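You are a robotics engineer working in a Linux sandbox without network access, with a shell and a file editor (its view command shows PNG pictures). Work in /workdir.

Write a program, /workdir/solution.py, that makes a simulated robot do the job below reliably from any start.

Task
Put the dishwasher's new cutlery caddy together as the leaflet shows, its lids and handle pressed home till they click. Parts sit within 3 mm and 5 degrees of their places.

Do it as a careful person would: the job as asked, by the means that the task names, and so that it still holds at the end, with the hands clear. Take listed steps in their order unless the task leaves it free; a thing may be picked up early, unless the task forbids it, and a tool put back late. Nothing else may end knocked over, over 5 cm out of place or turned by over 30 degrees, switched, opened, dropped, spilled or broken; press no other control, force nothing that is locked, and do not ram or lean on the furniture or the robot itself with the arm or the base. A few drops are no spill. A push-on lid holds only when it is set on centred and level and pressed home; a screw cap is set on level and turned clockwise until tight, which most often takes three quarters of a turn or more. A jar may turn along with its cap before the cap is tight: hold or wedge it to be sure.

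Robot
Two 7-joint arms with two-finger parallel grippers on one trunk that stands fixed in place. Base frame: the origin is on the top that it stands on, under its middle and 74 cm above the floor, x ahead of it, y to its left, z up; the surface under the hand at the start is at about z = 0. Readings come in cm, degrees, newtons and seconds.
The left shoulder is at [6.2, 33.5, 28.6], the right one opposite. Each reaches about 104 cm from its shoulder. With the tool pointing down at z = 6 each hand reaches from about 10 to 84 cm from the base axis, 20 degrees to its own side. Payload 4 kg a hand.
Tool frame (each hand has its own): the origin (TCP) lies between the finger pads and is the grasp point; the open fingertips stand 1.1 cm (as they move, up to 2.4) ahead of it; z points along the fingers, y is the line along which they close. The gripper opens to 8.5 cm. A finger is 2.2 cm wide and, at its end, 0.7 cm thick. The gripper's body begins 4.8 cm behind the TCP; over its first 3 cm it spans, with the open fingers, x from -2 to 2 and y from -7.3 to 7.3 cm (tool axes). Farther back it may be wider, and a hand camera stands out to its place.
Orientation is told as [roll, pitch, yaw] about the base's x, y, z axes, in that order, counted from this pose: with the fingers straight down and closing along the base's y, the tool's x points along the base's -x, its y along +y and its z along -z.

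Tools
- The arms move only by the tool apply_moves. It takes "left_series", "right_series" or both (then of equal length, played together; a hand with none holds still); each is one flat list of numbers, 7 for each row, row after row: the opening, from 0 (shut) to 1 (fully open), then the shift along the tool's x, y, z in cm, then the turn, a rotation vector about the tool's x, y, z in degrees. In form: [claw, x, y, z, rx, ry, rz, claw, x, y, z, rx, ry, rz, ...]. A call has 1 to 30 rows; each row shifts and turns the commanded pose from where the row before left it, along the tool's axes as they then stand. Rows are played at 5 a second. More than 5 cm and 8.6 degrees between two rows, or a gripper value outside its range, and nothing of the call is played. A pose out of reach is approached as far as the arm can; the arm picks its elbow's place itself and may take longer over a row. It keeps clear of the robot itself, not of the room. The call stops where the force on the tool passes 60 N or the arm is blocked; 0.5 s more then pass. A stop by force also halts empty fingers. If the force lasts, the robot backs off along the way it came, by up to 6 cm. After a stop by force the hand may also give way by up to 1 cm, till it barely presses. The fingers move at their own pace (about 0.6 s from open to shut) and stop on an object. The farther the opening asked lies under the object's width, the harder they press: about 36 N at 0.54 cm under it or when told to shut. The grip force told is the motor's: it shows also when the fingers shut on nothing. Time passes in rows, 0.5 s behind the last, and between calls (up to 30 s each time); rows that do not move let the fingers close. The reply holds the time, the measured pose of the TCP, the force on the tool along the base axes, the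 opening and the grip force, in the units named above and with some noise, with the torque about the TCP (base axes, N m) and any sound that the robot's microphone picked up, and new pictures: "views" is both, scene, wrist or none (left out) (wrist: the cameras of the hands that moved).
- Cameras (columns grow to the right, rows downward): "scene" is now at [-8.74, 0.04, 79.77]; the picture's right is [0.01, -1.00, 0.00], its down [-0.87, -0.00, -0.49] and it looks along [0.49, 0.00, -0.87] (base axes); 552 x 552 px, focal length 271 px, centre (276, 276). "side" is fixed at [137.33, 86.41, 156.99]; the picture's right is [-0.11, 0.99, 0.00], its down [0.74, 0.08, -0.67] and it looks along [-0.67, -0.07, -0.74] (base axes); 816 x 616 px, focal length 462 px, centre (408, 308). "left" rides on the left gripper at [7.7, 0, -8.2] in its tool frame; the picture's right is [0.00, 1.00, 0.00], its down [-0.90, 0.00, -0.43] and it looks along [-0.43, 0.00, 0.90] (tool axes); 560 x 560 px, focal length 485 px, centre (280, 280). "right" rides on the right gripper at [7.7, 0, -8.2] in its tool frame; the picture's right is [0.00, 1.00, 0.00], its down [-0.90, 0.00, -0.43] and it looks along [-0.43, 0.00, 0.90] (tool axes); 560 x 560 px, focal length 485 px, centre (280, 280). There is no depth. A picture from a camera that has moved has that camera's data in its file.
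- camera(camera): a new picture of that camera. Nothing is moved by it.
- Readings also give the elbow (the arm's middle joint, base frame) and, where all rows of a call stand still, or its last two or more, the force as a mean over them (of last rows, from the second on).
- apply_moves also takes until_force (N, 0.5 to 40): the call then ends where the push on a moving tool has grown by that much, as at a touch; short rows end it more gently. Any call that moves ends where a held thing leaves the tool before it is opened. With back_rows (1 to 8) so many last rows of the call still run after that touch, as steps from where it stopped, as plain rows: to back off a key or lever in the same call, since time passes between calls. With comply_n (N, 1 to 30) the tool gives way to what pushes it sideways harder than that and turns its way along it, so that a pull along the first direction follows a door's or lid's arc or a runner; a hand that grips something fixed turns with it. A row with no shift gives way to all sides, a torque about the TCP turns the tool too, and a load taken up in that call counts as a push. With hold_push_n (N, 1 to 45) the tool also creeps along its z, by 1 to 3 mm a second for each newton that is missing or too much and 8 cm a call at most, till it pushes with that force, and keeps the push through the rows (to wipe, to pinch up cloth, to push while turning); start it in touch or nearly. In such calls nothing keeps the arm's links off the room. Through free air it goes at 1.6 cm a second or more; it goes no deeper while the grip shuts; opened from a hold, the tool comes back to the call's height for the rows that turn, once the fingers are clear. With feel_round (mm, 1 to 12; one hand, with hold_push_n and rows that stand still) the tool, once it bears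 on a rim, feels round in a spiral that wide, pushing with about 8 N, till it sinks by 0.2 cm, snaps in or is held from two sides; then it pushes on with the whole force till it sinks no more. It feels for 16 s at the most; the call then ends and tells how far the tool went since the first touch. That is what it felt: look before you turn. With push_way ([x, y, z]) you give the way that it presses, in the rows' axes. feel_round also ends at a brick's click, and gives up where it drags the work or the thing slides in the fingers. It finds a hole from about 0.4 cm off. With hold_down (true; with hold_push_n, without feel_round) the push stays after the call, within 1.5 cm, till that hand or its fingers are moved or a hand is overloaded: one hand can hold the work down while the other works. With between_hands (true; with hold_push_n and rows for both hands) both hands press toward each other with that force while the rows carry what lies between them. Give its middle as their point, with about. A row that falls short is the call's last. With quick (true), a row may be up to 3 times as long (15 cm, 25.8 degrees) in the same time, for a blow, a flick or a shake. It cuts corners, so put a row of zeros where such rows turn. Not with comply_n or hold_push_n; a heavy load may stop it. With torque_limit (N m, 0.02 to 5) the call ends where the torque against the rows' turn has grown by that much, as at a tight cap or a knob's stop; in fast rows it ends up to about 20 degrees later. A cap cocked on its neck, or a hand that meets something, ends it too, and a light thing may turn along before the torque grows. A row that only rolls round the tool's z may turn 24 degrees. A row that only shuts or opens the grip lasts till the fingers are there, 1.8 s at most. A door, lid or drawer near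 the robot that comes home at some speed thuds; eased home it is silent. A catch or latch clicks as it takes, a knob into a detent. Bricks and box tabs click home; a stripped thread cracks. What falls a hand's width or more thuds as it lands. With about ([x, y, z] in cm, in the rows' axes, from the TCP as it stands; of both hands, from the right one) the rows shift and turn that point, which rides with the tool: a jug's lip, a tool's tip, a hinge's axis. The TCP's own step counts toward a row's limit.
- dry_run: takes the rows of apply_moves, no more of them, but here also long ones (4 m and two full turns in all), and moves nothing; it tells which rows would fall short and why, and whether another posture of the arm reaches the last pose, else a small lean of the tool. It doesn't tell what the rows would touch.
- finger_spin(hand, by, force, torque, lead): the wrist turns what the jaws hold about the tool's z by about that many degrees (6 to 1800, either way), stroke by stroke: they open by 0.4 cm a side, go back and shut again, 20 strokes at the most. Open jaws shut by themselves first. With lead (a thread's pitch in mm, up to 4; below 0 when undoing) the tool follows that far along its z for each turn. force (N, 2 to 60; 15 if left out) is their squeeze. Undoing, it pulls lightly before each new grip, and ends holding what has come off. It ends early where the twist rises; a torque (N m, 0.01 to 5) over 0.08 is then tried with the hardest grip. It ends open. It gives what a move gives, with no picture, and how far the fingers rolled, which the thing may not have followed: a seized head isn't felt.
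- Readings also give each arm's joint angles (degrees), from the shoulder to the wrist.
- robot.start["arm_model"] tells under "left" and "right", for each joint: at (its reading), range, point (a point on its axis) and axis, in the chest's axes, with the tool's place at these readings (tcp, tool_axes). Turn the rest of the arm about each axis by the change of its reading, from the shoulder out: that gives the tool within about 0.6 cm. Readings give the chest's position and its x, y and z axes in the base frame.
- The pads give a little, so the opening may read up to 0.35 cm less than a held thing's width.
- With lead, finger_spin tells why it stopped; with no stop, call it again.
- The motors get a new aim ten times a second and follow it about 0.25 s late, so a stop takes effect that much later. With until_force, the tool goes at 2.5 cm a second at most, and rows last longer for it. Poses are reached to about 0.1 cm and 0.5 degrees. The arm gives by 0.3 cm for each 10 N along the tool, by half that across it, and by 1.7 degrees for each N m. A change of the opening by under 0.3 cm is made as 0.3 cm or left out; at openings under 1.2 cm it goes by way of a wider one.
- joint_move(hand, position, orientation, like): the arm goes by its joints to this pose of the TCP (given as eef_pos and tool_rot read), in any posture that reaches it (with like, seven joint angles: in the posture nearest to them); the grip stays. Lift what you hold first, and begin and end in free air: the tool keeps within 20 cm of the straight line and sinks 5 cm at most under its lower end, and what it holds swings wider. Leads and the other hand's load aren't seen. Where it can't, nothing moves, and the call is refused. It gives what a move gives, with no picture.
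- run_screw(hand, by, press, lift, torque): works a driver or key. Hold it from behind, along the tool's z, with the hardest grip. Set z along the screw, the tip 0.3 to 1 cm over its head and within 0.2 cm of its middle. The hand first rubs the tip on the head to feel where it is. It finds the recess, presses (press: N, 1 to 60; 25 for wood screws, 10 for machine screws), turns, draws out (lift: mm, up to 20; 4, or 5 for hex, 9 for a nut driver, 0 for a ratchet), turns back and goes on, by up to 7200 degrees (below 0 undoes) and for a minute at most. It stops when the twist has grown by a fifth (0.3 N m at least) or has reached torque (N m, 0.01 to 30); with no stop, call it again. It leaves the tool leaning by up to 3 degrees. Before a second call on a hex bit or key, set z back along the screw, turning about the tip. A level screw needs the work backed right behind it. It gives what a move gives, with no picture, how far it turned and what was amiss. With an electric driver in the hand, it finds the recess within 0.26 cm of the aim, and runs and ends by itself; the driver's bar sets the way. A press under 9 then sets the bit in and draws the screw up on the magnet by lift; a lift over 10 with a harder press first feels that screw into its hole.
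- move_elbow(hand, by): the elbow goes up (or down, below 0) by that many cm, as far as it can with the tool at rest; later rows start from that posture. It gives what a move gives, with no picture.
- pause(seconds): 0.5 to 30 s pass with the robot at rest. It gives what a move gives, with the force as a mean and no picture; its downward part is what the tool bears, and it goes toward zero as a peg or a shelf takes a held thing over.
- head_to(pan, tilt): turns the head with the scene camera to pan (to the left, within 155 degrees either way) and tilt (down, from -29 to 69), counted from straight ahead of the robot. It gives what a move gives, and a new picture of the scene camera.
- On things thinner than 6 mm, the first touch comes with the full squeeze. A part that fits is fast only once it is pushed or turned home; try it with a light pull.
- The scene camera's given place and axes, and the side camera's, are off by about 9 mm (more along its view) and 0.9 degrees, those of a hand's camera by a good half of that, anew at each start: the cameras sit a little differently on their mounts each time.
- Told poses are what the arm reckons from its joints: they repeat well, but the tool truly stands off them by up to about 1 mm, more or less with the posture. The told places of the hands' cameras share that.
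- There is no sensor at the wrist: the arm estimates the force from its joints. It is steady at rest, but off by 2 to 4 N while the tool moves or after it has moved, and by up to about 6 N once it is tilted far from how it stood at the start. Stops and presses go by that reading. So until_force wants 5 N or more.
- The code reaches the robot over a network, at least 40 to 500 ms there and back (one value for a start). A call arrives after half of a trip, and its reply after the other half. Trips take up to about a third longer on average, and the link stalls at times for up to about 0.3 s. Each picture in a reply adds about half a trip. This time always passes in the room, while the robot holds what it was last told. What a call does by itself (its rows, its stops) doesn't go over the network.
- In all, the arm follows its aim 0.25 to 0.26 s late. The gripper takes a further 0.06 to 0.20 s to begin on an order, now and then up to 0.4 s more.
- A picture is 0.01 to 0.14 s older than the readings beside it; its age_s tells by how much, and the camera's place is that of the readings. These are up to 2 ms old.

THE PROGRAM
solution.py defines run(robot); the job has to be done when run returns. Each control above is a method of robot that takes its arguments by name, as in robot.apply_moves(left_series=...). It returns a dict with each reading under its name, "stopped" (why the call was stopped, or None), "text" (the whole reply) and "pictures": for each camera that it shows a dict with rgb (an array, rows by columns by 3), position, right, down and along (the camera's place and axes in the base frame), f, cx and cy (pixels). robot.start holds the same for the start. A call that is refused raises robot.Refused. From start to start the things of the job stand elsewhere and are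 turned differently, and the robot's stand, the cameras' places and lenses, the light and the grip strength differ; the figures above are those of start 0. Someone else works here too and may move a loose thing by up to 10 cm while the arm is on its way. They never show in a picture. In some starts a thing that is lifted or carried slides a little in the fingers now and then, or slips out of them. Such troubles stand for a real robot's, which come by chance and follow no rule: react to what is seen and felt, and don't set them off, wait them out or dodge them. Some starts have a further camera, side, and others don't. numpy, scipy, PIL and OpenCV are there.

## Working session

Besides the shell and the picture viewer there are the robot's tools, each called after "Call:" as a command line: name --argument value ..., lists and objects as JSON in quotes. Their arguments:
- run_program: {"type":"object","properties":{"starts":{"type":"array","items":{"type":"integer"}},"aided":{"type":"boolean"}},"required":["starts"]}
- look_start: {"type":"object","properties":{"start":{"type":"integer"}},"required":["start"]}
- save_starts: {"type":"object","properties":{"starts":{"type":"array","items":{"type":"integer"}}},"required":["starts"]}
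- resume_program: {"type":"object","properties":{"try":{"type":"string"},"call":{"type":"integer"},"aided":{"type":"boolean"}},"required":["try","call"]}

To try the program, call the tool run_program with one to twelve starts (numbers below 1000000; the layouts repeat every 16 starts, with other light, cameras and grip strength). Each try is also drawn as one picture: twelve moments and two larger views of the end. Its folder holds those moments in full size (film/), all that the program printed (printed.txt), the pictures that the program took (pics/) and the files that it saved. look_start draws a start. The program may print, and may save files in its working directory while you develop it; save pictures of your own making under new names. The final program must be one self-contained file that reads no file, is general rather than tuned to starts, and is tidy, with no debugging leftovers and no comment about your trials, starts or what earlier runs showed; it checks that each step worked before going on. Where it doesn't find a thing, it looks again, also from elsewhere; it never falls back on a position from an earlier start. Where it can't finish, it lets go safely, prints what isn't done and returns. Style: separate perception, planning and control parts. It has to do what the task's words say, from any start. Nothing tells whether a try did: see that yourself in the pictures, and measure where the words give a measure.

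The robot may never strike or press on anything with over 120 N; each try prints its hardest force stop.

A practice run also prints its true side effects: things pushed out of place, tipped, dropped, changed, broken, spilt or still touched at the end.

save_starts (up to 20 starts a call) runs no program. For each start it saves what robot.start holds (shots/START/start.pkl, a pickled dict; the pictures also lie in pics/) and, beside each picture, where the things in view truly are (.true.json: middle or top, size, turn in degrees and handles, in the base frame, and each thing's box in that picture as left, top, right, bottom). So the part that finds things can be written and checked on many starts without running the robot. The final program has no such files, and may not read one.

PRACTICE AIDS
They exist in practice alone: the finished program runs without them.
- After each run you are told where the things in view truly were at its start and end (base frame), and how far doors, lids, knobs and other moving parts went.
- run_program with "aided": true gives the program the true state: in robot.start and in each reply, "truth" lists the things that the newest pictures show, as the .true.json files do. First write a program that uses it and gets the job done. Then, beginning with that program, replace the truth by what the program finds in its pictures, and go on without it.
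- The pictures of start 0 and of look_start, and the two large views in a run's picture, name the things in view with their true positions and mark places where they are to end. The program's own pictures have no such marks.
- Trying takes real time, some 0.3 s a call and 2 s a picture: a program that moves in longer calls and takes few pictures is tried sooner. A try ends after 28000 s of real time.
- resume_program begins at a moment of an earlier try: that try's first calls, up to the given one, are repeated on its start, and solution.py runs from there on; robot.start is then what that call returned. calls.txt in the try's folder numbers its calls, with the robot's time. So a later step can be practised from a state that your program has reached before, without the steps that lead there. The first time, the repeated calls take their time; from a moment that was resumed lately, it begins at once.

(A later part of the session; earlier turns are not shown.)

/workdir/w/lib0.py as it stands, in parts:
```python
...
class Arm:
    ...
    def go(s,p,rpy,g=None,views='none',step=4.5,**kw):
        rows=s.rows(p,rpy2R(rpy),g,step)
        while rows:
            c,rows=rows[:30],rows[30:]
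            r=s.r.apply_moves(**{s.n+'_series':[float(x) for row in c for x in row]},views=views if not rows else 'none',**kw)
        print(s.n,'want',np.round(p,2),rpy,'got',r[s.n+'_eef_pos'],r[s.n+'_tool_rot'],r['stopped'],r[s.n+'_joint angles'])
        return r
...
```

Call:
run_program --starts '[0]' --aided true

```text
start 0: the program ran to its end; ended at 40 s after 21 calls; force stops 0; side effects: none; picture: runs/002_start0/film.png
truly, at the start (base frame, cm): long divider middle [37.8, -28.0, 5.3], turned -90.0 degrees; cross divider middle [26.5, -28.8, 5.3], turned -90.0 degrees; cross divider middle [26.5, -19.3, 5.3], turned -90.0 degrees; cross divider middle [26.5, -37.8, 5.3], turned -90.0 degrees; blue grid lid middle [31.2, 39.0, 2.0], turned -116.0 degrees; blue grid lid middle [22.2, 38.3, 2.0], turned 87.0 degrees; blue grid lid middle [41.0, 34.5, 2.0], turned -90.0 degrees; blue grid lid middle [35.3, 25.0, 2.0], turned 65.0 degrees; orange grid lid middle [20.4, 9.7, 2.0], turned -73.0 degrees; orange grid lid middle [22.3, -10.5, 2.0], turned 41.0 degrees; caddy handle middle [45.0, -26.0, 5.9], turned -90.0 degrees; caddy leaflet middle [59.5, 0.0, 13.3], turned -90.0 degrees; cutlery caddy shell middle [36.0, 0.0, 5.6], turned -90.0 degrees; brown parts board middle [33.5, 0.0, 1.5], turned -90.0 degrees
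truly, at the end (base frame, cm): long divider middle [37.8, -28.0, 5.3], turned -90.0 degrees; cross divider middle [26.5, -28.8, 5.3], turned -90.0 degrees; cross divider middle [26.5, -19.3, 5.3], turned -90.0 degrees; cross divider middle [26.5, -37.8, 5.3], turned -90.0 degrees; blue grid lid middle [31.2, 39.0, 2.0], turned -116.0 degrees; blue grid lid middle [22.2, 38.3, 2.0], turned 87.0 degrees; blue grid lid middle [41.0, 34.5, 2.0], turned -90.0 degrees; blue grid lid middle [35.3, 25.0, 2.0], turned 65.0 degrees; orange grid lid middle [20.4, 9.7, 2.0], turned -73.0 degrees; orange grid lid middle [22.3, -10.5, 2.0], turned 41.0 degrees; caddy handle middle [45.0, -26.0, 5.9], turned -90.0 degrees; cutlery caddy shell middle [36.0, 0.0, 5.6], turned -90.0 degrees; brown parts board middle [33.5, 0.0, 1.5], turned -90.0 degrees; caddy leaflet middle [59.5, 0.0, 13.3], turned -90.0 degrees; teal t-shirt middle [31.1, -56.7, 3.2], its own corners (two of the hem, then the upper outer ends) [[31.5, -64.6, 0.1], [30.7, -57.4, 0.1], [40.9, -51.8, 0.1], [23.4, -62.2, 0.1]], the middle of its top edge [33.3, -48.3, 0.5], 21% lying open
one [20.8, 11.2, -21.3, 99.7, 25.3, 53.3, 126.7]
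left want [ 47.62 -10.    31.01] [0, -25, 0] got [47.69, -9.93, 31.11] [0.0, -24.9, 0.0] None [43.6, 31.5, -22.4, 70.9, 35.6, 70.5, 108.6]
left want [ 44.62 -10.    21.01] [0, -25, 0] got [44.65, -9.9, 21.01] [0.1, -25.0, 0.0] None [47.8, 33.7, -18.3, 86.0, 39.8, 56.0, 96.5]
left want [44.62 10.   21.01] [0, -25, 0] got [44.63, 9.92, 21.03] [0.0, -25.0, 0.1] None [26.4, 15.6, -19.0, 115.2, 38.0, 37.6, 107.9]
left want [39.27  0.   29.32] [0, 25, 0] got [39.21, 0.01, 29.42] [0.1, 24.7, 0.1] None [21.5, 40.9, -30.9, 59.7, 1.4, 100.7, 131.3]
left want [39.35  8.   19.32] [0, 25, 0] got [39.31, 8.05, 19.36] [0.0, 24.8, 0.0] None [10.8, 40.3, -30.7, 81.3, 4.1, 82.8, 140.1]
left want [39.35 -8.   19.32] [0, 25, 0] got [39.27, -8.02, 19.35] [0.1, 25.0, 0.0] None [29.2, 52.5, -30.5, 56.5, 4.3, 91.4, 127.2]
left want [26.09  0.   24.9 ] [0, -15, 0] got [26.05, 0.03, 24.94] [-0.3, -15.2, 0.2] None [46.5, 12.1, -27.9, 108.0, 23.7, 58.8, 94.3]
left want [39.37 25.    9.32] [0, 25, 0] got [39.34, 24.85, 9.32] [-0.2, 24.9, -0.1] None [-2.0, 40.9, -18.2, 99.6, 6.2, 65.5, 161.8]
left want [32.49 25.   10.26] [0, -20, 0] got [33.47, 25.01, 10.06] [0.0, -14.1, 0.1] None [22.5, 13.9, 1.2, 144.9, 31.3, 9.3, 128.1]
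left want [30 30 30] [0, 0, 0] got [32.97, 30.01, 30.04] [-0.1, 6.0, 0.1] None [-14.8, 1.4, -20.4, 107.0, -0.2, 77.7, 174.3]
right want [ 33.23 -28.    32.32] [0, 25, 0] got [33.2, -28.03, 32.33] [-0.3, 25.1, -0.2] None [-8.0, 15.7, -19.6, 91.6, 0.3, 98.2, 167.7]
right want [ 26.59 -28.    24.42] [0, -15, 0] got [26.59, -27.98, 24.44] [0.1, -15.0, 0.0] None [-2.2, -21.3, -14.1, 135.9, -2.9, 50.1, 170.0]
right want [ 33.79 -26.    24.42] [0, -15, 0] got [33.79, -25.99, 24.41] [0.0, -14.7, 0.0] None [0.6, -8.2, -15.7, 128.1, 2.7, 45.6, 161.8]
right want [ 20.44 -28.    26.7 ] [0, 0, 0] got [20.45, -27.97, 26.68] [0.2, -0.2, -0.1] None [7.9, -20.2, -6.5, 129.4, -2.6, 70.4, 166.7]
right want [ 30 -30  30] [0, 0, 0] got [30.1, -30.05, 29.97] [0.2, 0.1, -0.1] None [6.8, -7.8, 0.4, 115.1, -0.2, 72.8, 173.5]
right want [ 30 -30  30] [0, 0, 80] got [30.0, -30.07, 29.98] [-0.2, -0.1, 79.9] None [127.3, -56.4, 46.7, 116.5, 39.2, 105.2, 175.2]
right want [ 25.   -36.48  21.38] [0, -15, 80] got [25.7, -35.54, 22.69] [-0.1, -12.8, 79.9] None [113.0, -76.5, 34.6, 132.1, 39.2, 103.2, 175.2]
right want [ 34.84 -18.57  19.1 ] [0, -15, 80] got [35.62, -17.74, 19.65] [0.2, -12.6, 79.9] None [144.7, -69.6, 61.6, 123.8, 60.3, 88.1, 163.5]
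```

```bash
cd /workdir; ls runs/002_start0 runs/002_start0/pics | tr '\n' ' '; head -5 runs/002_start0/printed.txt; cat > w/mont.py <<'E'
import sys, cv2, numpy as np, glob
# usage: mont.py out cols scale files...
out=sys.argv[1]; cols=int(sys.argv[2]); sc=float(sys.argv[3]); fs=sys.argv[4:]
ims=[]
for f in fs:
    im=cv2.imread(f)
    if 'left' in f or 'right' in f: im=im[::-1,::-1].copy()
    im=cv2.resize(im,None,fx=sc,fy=sc,interpolation=cv2.INTER_CUBIC if sc>1 else cv2.INTER_AREA)
    cv2.putText(im,f.split('/')[-1][:-4],(3,14),0,0.5,(0,255,255),1)
    ims.append(im)
h=max(i.shape[0] for i in ims); w=max(i.shape[1] for i in ims)
ims=[cv2.copyMakeBorder(i,0,h-i.shape[0],0,w-i.shape[1],0) for i in ims]
while len(ims)%cols: ims.append(np.zeros_like(ims[0]))
cv2.imwrite(out,np.vstack([np.hstack(ims[i:i+cols]) for i in range(0,len(ims),cols)]))
E
P=runs/002_start0/pics; python3 w/mont.py w/a.png 2 1.3 $(ls $P/*left.png | sed -n '3,6p')
```

```text
runs/002_start0: calls.txt film film.png pics printed.txt solution.py  runs/002_start0/pics: 000_left.json 000_left.png 000_right.json 000_right.png 000_scene.json 000_scene.png 000_side.json 000_side.png 002_left.json 002_left.png 003_left.json 003_left.png 005_left.json 005_left.png 006_left.json 006_left.png 007_left.json 007_left.png 009_left.json 009_left.png 010_left.json 010_left.png 011_left.json 011_left.png 013_left.json 013_left.png 014_left.json 014_left.png 015_left.json 015_left.png 018_right.json 018_right.png 019_right.json 019_right.png 021_right.json 021_right.png 022_right.json 022_right.png 026_right.json 026_right.png 027_right.json 027_right.png right want [ 35 -30  35] [0, 0, 0] got [34.99, -30.03, 35.05] [0.1, -0.1, 0.0] None [-12.7, -2.4, -17.3, 100.7, -0.8, 81.5, 175.5]
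left want [36.05  0.   35.56] [0, -25, 0] got [36.03, -0.06, 35.64] [0.2, -24.9, -0.1] None [39.4, 10.7, -28.2, 92.2, 29.7, 70.5, 105.2]
left want [47.62 10.   31.01] [0, -25, 0] got [47.65, 10.05, 31.05] [0.1, -24.8, -0.1] None [20.8, 11.2, -21.3, 99.7, 25.3, 53.3, 126.7]
left want [ 47.62 -10.    31.01] [0, -25, 0] got [47.69, -9.93, 31.11] [0.0, -24.9, 0.0] None [43.6, 31.5, -22.4, 70.9, 35.6, 70.5, 108.6]
left want [ 44.62 -10.    21.01] [0, -25, 0] got [44.65, -9.9, 21.01] [0.1, -25.0, 0.0] None [47.8, 33.7, -18.3, 86.0, 39.8, 56.0, 96.5]
```

View /workdir/w/a.png

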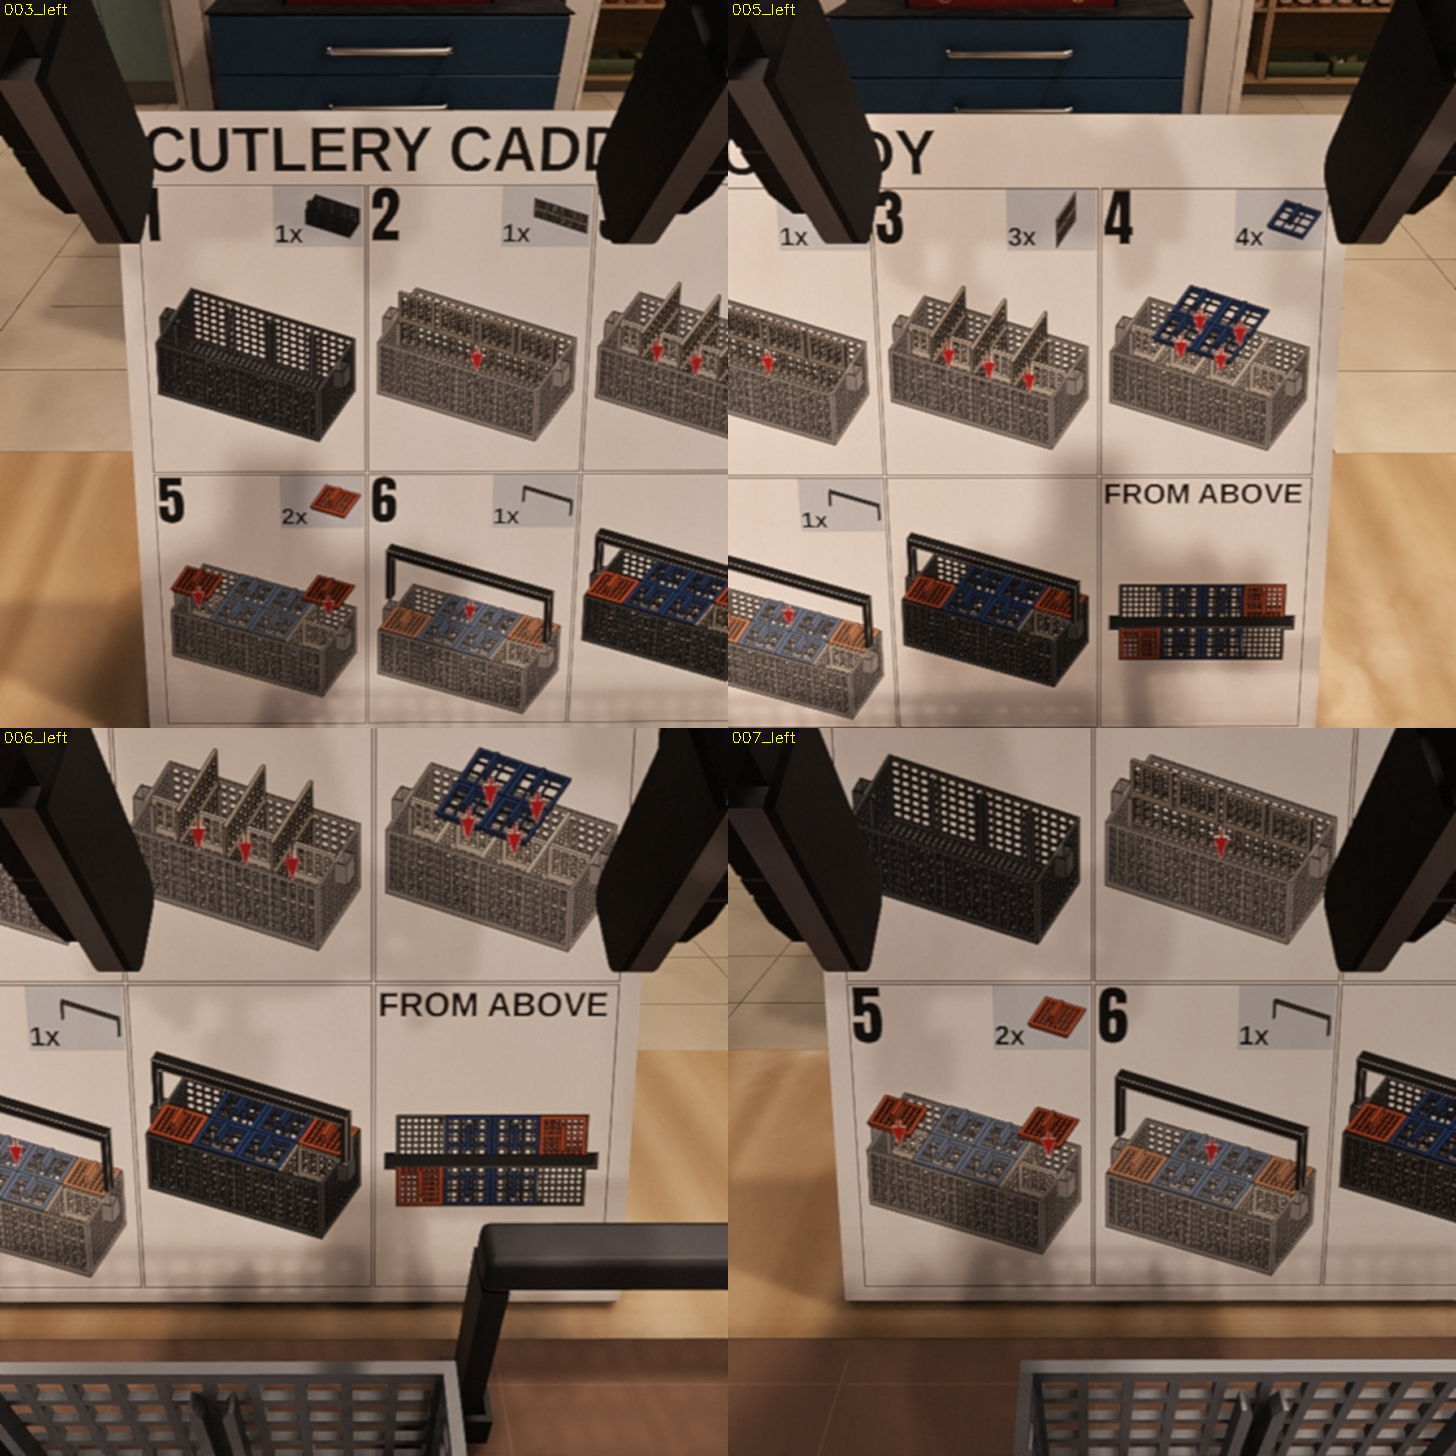

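```bash
cd /workdir; P=runs/002_start0/pics; python3 w/mont.py w/a.png 3 1.0 $P/{009,010,011,013,014,015}_left.png;  python3 w/mont.py w/b.png 3 1.0 $P/{018,019,021,022,026,027}_right.png
```

```text
(no output)
```

View /workdir/w/a.png

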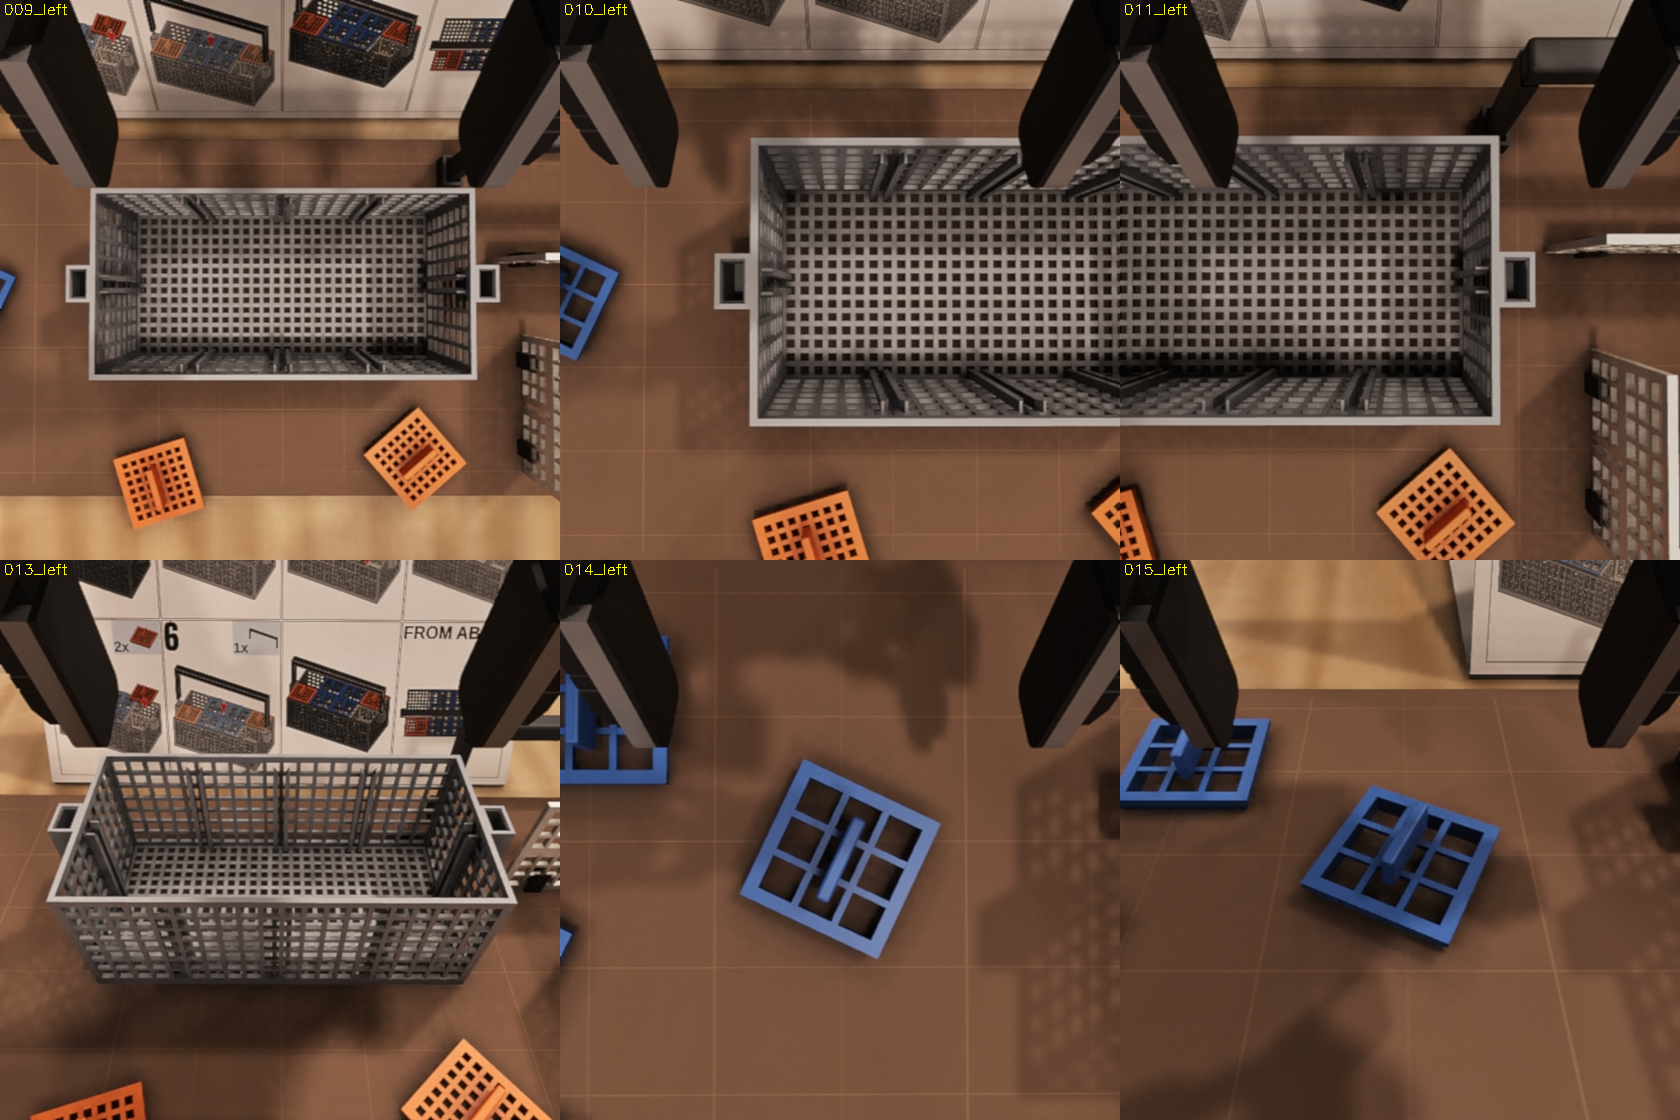

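View /workdir/w/b.png

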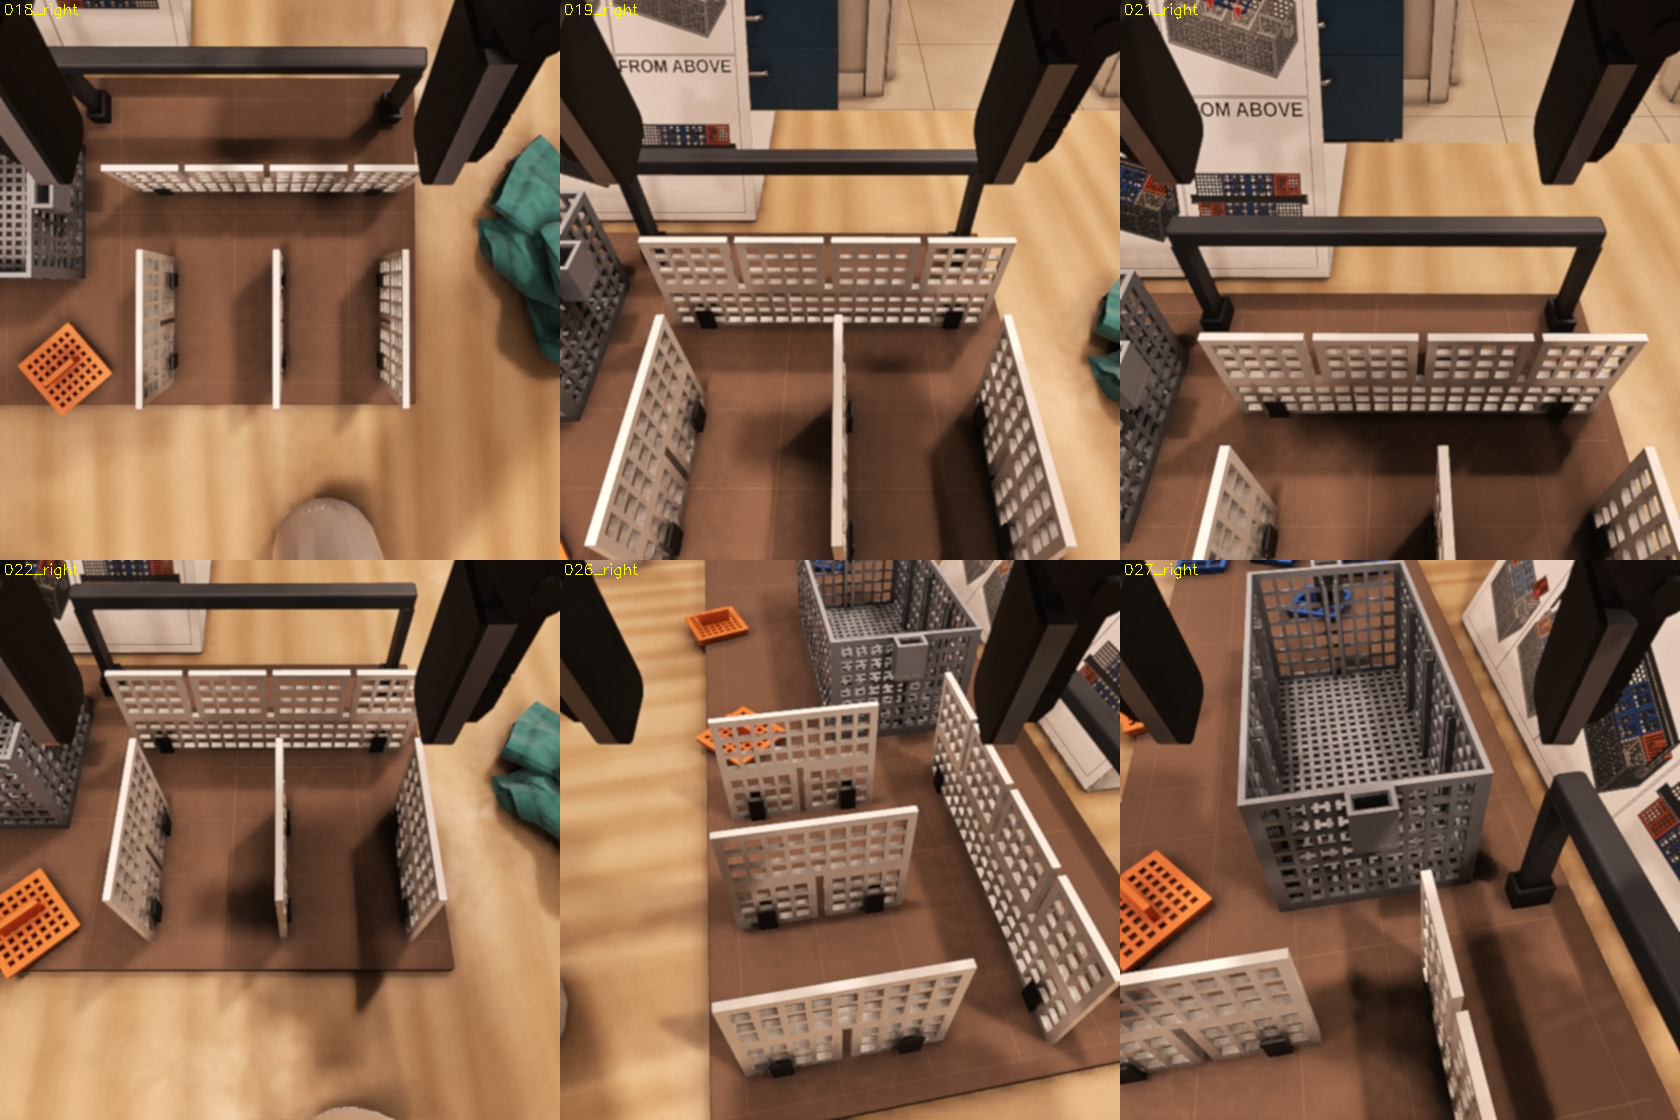

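```bash
cd /workdir; cat > w/m3.py <<'E'
import pickle, json, numpy as np, cv2
ims=[]
def proj(p,P):
    d=P-p['position']; z=d@p['along']
    return np.stack([p['cx']+p['f']*(d@p['right'])/z, p['cy']+p['f']*(d@p['down'])/z],-1)
for s in range(16):
    d=pickle.load(open(f'shots/{s}/start.pkl','rb'))
    t=json.load(open(f'shots/{s}/pics/000_scene.true.json'))
    c=[x for x in t['things'] if 'leaflet' in x['name']][0]['centre']
    p=d['pictures']['right']
    u,v=np.meshgrid(np.linspace(0,-22,340),np.linspace(15,0,230))
    P=np.stack([c[0]-9.3+v*np.sin(np.radians(32)),c[1]+u,v*np.cos(np.radians(32))],-1)
    q=proj(p,P).astype(np.float32)
    im=cv2.remap(p['rgb'],q[...,0],q[...,1],cv2.INTER_CUBIC)
    cv2.putText(im,str(s),(3,14),0,0.5,(0,255,255),1)
    ims.append(im)
M=np.vstack([np.hstack(ims[i*4:i*4+4]) for i in range(4)])
cv2.imwrite('w/a.png',M[...,::-1])
E
python3 w/m3.py
```

```text
(no output)
```

View /workdir/w/a.png

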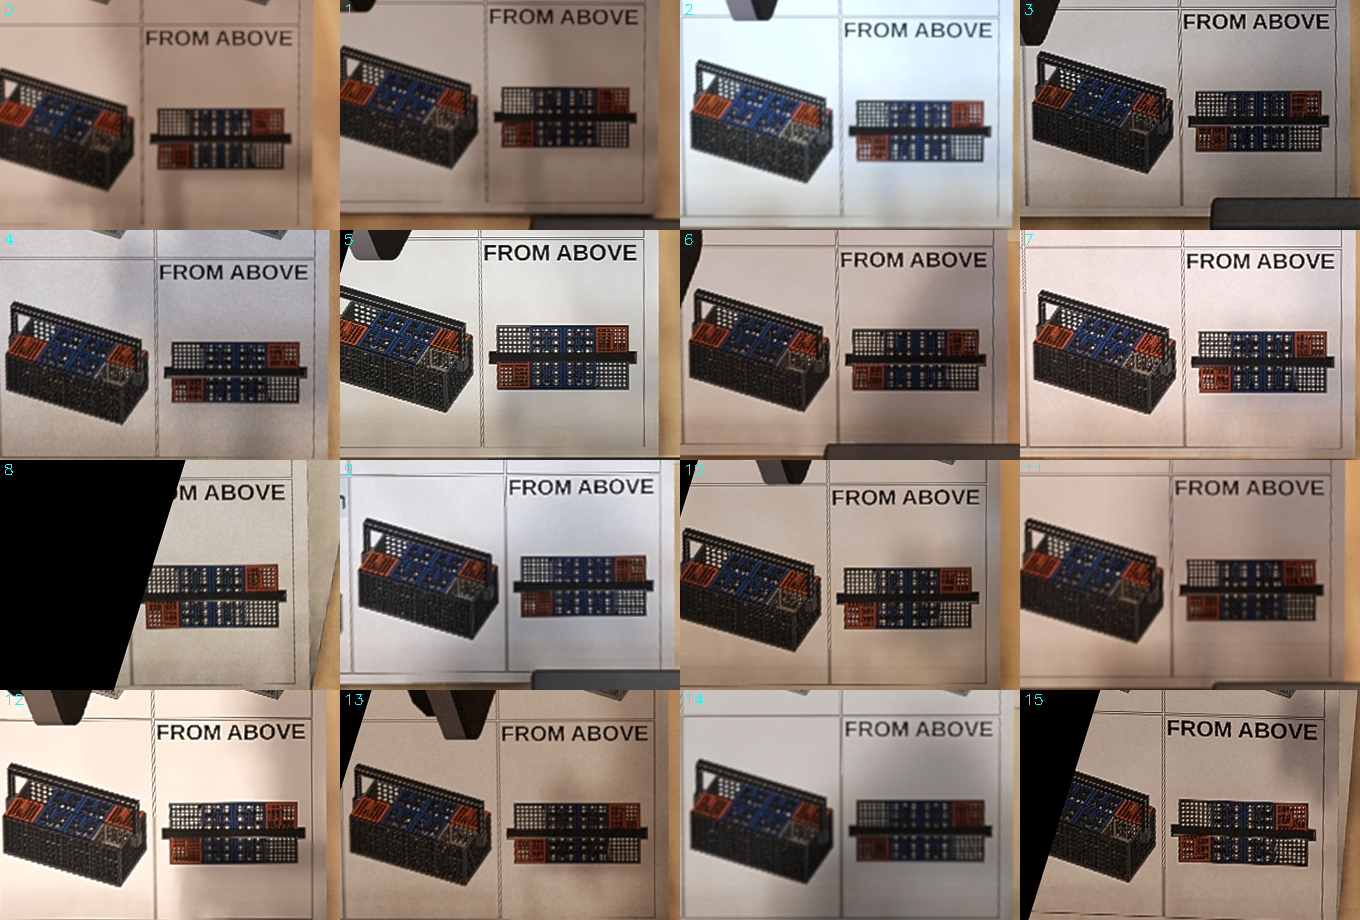

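```bash
cd /workdir; cat > w/crop.py <<'E'
import sys, cv2, numpy as np
# usage: crop.py out cols size  file:x,y,w ...   (coordinates in the upright picture; centre x,y and width w)
out=sys.argv[1]; cols=int(sys.argv[2]); S=int(sys.argv[3]); ims=[]
for a in sys.argv[4:]:
    f,b=a.split(':'); b=[float(x) for x in b.split(',')]; x,y,w=b[:3]; g=b[3] if len(b)>3 else 1
    im=cv2.imread(f)
    if 'left' in f or 'right' in f: im=im[::-1,::-1].copy()
    k=S/w
    M=np.array([[k,0,S/2-k*x],[0,k,S/2-k*y]])
    o=cv2.warpAffine(im,M,(S,S),flags=cv2.INTER_CUBIC)
    o=(255*(o/255.)**g).astype(np.uint8)
    cv2.putText(o,f.split('/')[-1][:-4],(3,14),0,0.45,(0,255,255),1)
    ims.append(o)
while len(ims)%cols: ims.append(np.zeros_like(ims[0]))
cv2.imwrite(out,np.vstack([np.hstack(ims[i:i+cols]) for i in range(0,len(ims),cols)]))
E
P=runs/002_start0/pics; python3 w/crop.py w/a.png 3 480 $P/006_left.png:378,330,180,0.7 $P/005_left.png:380,500,170,0.7 $P/006_left.png:165,520,110,0.6 $P/010_left.png:200,282,110,0.8 $P/010_left.png:335,395,110,0.7 $P/013_left.png:280,230,130,0.7
```

```text
(no output)
```

View /workdir/w/a.png

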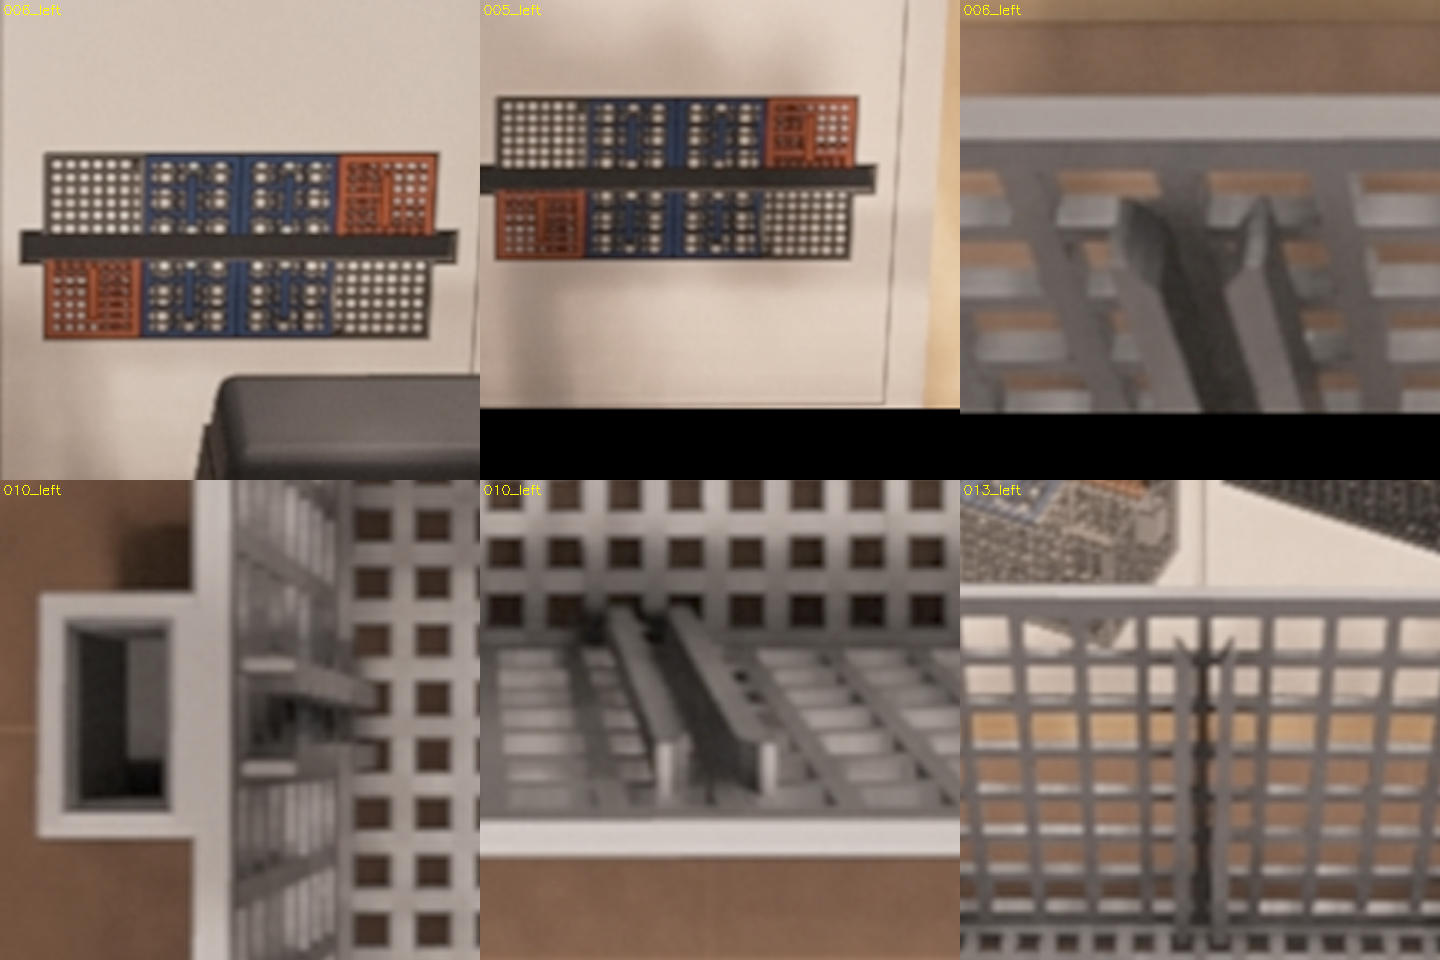

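```bash
cd /workdir
cat w/lib0.py > solution.py; cat >> solution.py <<'E'
def run(robot):
    L=Arm(robot,'left'); R=Arm(robot,'right')
    d=robot.dry_run(left_series=[1,0,30,30,0,0,0, 1,0,0,0,0,0,90]); print(d)
    L.go([36,25,30],[0,0,0])
    L.go([36,30,28],[-80,0,0])
    R.go([45,-12,22],[0,0,0],g=0.2)
    r=robot.camera(camera='left'); print(r['text'])
    R.go([45,-12,22],[0,0,-90],g=0.2)
    robot.camera(camera='left'); robot.camera(camera='right')
    R.go([45,-12,22],[0,0,-90],g=0.0); R.go([45,-12,22],[0,0,-90],g=0.0)
    robot.camera(camera='left'); robot.camera(camera='right')
    # long divider
    R.go([37.9,-28,22],[0,0,-90],g=0.3)
    R.go([37.9,-28,10.3],[0,0,-90],views='wrist')
    R.go([37.9,-28,10.3],[0,0,-90],g=0); r=R.go([37.9,-28,10.3],[0,0,-90],g=0,views='wrist'); print(r['text'])
    R.go([37.9,-28,26],[0,0,-90],step=2,views='wrist')
    R.go([45,-5,30],[0,0,0])
    robot.camera(camera='left')
    R.go([55,5,34],[0,0,0])
    robot.camera(camera='left')
    R.go([36,0,30],[0,0,-90])
    r=R.go([36,0,20.5],[0,0,-90],views='wrist')
    r=R.go([36,0,10.5],[0,0,-90],views='wrist',step=0.5,until_force=10); print(r['text'])
E
```

```text
(no output)
```

Call:
run_program --starts '[0]' --aided true

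```text
start 0: the program ran to its end; ended at 35 s after 24 calls; force stops 0; side effects: cb spine is still touched; picture: runs/003_start0/film.png
truly, at the start (base frame, cm): long divider middle [37.8, -28.0, 5.3], turned -90.0 degrees; cross divider middle [26.5, -28.8, 5.3], turned -90.0 degrees; cross divider middle [26.5, -19.3, 5.3], turned -90.0 degrees; cross divider middle [26.5, -37.8, 5.3], turned -90.0 degrees; blue grid lid middle [31.2, 39.0, 2.0], turned -116.0 degrees; blue grid lid middle [22.2, 38.3, 2.0], turned 87.0 degrees; blue grid lid middle [41.0, 34.5, 2.0], turned -90.0 degrees; blue grid lid middle [35.3, 25.0, 2.0], turned 65.0 degrees; orange grid lid middle [20.4, 9.7, 2.0], turned -73.0 degrees; orange grid lid middle [22.3, -10.5, 2.0], turned 41.0 degrees; caddy handle middle [45.0, -26.0, 5.9], turned -90.0 degrees; caddy leaflet middle [59.5, 0.0, 13.3], turned -90.0 degrees; cutlery caddy shell middle [36.0, 0.0, 5.6], turned -90.0 degrees; brown parts board middle [33.5, 0.0, 1.5], turned -90.0 degrees
truly, at the end (base frame, cm): long divider middle [36.0, 0.1, 5.7], turned -90.0 degrees; cross divider middle [26.5, -28.8, 5.3], turned -90.0 degrees; cross divider middle [26.5, -19.3, 5.3], turned -90.0 degrees; cross divider middle [26.5, -37.8, 5.3], turned -90.0 degrees; blue grid lid middle [31.2, 39.0, 2.0], turned -116.0 degrees; blue grid lid middle [22.2, 38.3, 2.0], turned 87.0 degrees; blue grid lid middle [41.0, 34.5, 2.0], turned -90.0 degrees; blue grid lid middle [35.3, 25.0, 2.0], turned 65.0 degrees; orange grid lid middle [20.4, 9.7, 2.0], turned -73.0 degrees; orange grid lid middle [22.3, -10.5, 2.0], turned 41.0 degrees; caddy handle middle [45.0, -26.0, 5.9], turned -90.0 degrees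; cutlery caddy shell middle [36.0, 0.0, 5.6], turned -90.0 degrees; brown parts board middle [33.5, 0.0, 1.5], turned -90.0 degrees; caddy leaflet middle [61.5, 0.6, 13.3], turned -93.0 degrees
[0, 0, -90] got [37.9, -28.02, 10.29] [0.0, 0.0, -90.0] None [-0.4, 22.1, -11.5, 125.7, 7.9, 32.8, 73.1]
t: 19.2
left_eef_pos: [35.92, 29.97, 28.03]
left_tool_rot: [-80.0, 0.0, 0.1]
left_force: [-1.2, -1.8, 0.9]
left_mean force: [-1.26, -1.77, 0.83]
left_ft_torque: [-0.08, 0.31, 0.75]
left_opening: 8.53
left_gripper_force: 0.1
left_joint angles: [-81.9, 101.2, -109.4, 112.9, 24.6, 68.2, 151.2]
left_elbow: [10.41, 74.2, 21.01]
right_eef_pos: [37.9, -28.02, 10.29]
right_tool_rot: [0.0, 0.0, -90.0]
right_force: [1.0, -1.4, -0.9]
right_mean force: [0.86, -1.65, -0.63]
right_ft_torque: [0.05, -0.39, -0.04]
right_opening: 0.41
right_gripper_force: 32.8
right_joint angles: [-0.4, 22.1, -11.5, 125.7, 7.9, 32.8, 73.1]
right_elbow: [21.69, -33.71, 67.6]
right joints allow a turn about the tool's z of: [330.0, -170.0]
chest position: [0.01, -0.01, 28.57]
chest axes: [[1.0, 0.0, 0.0], [0.0, 1.0, 0.0], [0.0, 0.0, 1.0]]
head pan, tilt: [0.3, 60.4]
right want [ 37.9 -28.   26. ] [0, 0, -90] got [37.91, -27.99, 26.02] [-0.1, 0.0, -89.9] None [-4.3, 6.0, -14.3, 109.6, 1.6, 64.7, 79.5]
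right want [45 -5 30] [0, 0, 0] got [45.02, -4.95, 29.9] [-0.1, 0.0, -0.1] None [15.7, 27.8, -32.9, 76.1, 14.9, 80.4, 131.9]
right want [55  5 34] [0, 0, 0] got [55.01, 4.98, 33.93] [0.0, 0.0, -0.2] None [32.3, 51.0, -27.9, 23.9, 22.4, 107.3, 136.0]
right want [36  0 30] [0, 0, -90] got [36.0, -0.02, 30.01] [0.2, -0.1, -89.9] None [36.6, 20.4, -16.0, 83.6, 5.8, 76.7, 37.1]
right want [36.   0.  20.5] [0, 0, -90] got [36.08, 0.04, 20.43] [0.1, -0.1, -89.8] None [36.8, 25.4, -15.7, 94.9, 7.8, 60.7, 35.4]
right want [36.   0.  10.5] [0, 0, -90] got [36.02, 0.05, 10.69] [0.1, -0.1, -89.8] None [38.2, 33.6, -14.0, 102.6, 11.0, 45.2, 32.5]
t: 35.1
left_eef_pos: [35.92, 29.98, 28.03]
left_tool_rot: [-80.0, 0.0, 0.2]
left_force: [-1.1, -1.7, 0.5]
left_ft_torque: [-0.12, 0.32, 0.73]
left_opening: 8.53
left_gripper_force: 0.0
left_joint angles: [-81.9, 101.2, -109.4, 112.9, 24.6, 68.2, 151.2]
left_elbow: [10.39, 74.19, 21.01]
right_eef_pos: [36.02, 0.05, 10.69]
right_tool_rot: [0.1, -0.1, -89.8]
right_force: [0.3, -0.5, 3.7]
right_ft_torque: [0.04, -0.06, 0.03]
right_opening: 0.41
right_gripper_force: 32.8
right_joint angles: [38.2, 33.6, -14.0, 102.6, 11.0, 45.2, 32.5]
right_elbow: [24.51, -19.1, 63.69]
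right joints allow a turn about the tool's z of: [270.0, -190.0]
chest position: [0.01, -0.01, 28.57]
chest axes: [[1.0, 0.0, 0.0001], [0.0, 1.0, 0.0], [-0.0001, 0.0, 1.0]]
head pan, tilt: [0.3, 60.4]
```

```bash
cd /workdir; head -c 1200 runs/003_start0/printed.txt; ls runs/003_start0/pics/*.png | xargs -n1 basename | tr '\n' ' '; P=runs/003_start0/pics; python3 w/mont.py w/a.png 4 0.75 $(ls $P/*.png | grep -v 000_)
```

```text
{'stopped': None, 'text': 'left hand would fall short: row 2 (row 2: joint 6, 7 at its end (1 is at the shoulder); short by 0.1 cm and 29.0 degrees; another posture of the arm reaches the last pose)', 'left hand would fall short': 'row 2 (row 2: joint 6, 7 at its end (1 is at the shoulder); short by 0.1 cm and 29.0 degrees; another posture of the arm reaches the last pose)', 'truth': [{'name': 'long divider', 'centre': [37.8, -28.0, 5.3], 'size': [23.0, 0.4, 9.1], 'yaw': -90.0, 'tilt': 2, 'foot_top_z': [0.8, 9.9]}, {'name': 'cross divider', 'centre': [26.5, -28.8, 5.3], 'size': [0.4, 11.0, 9.1], 'yaw': -90.0, 'tilt': 2, 'foot_top_z': [0.8, 9.9]}, {'name': 'cross divider', 'centre': [26.5, -19.3, 5.3], 'size': [0.4, 11.0, 9.1], 'yaw': -90.0, 'tilt': 2, 'foot_top_z': [0.8, 9.9]}, {'name': 'cross divider', 'centre': [26.5, -37.8, 5.3], 'size': [0.4, 11.0, 9.1], 'yaw': -90.0, 'tilt': 2, 'foot_top_z': [0.8, 9.9]}, {'name': 'blue grid lid', 'centre': [31.2, 39.0, 2.0], 'size': [5.8, 5.7, 2.3], 'yaw': -116.0, 'tilt': 0, 'foot_top_z': [0.8, 3.1]}, {'name': 'blue grid lid', 'centre': [22.2, 38.3, 2.0], 'size': [5.8, 5.7, 2.3], 'yaw': 87.0, 'tilt': 0, 'foot_top_z': [0.8, 3.1]}, {'name': 'blu000_left.png 000_right.png 000_scene.png 000_side.png 006_left.png 008_left.png 009_right.png 013_left.png 014_right.png 016_right.png 018_right.png 020_right.png 023_left.png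 025_left.png 027_right.png 029_right.png 
```

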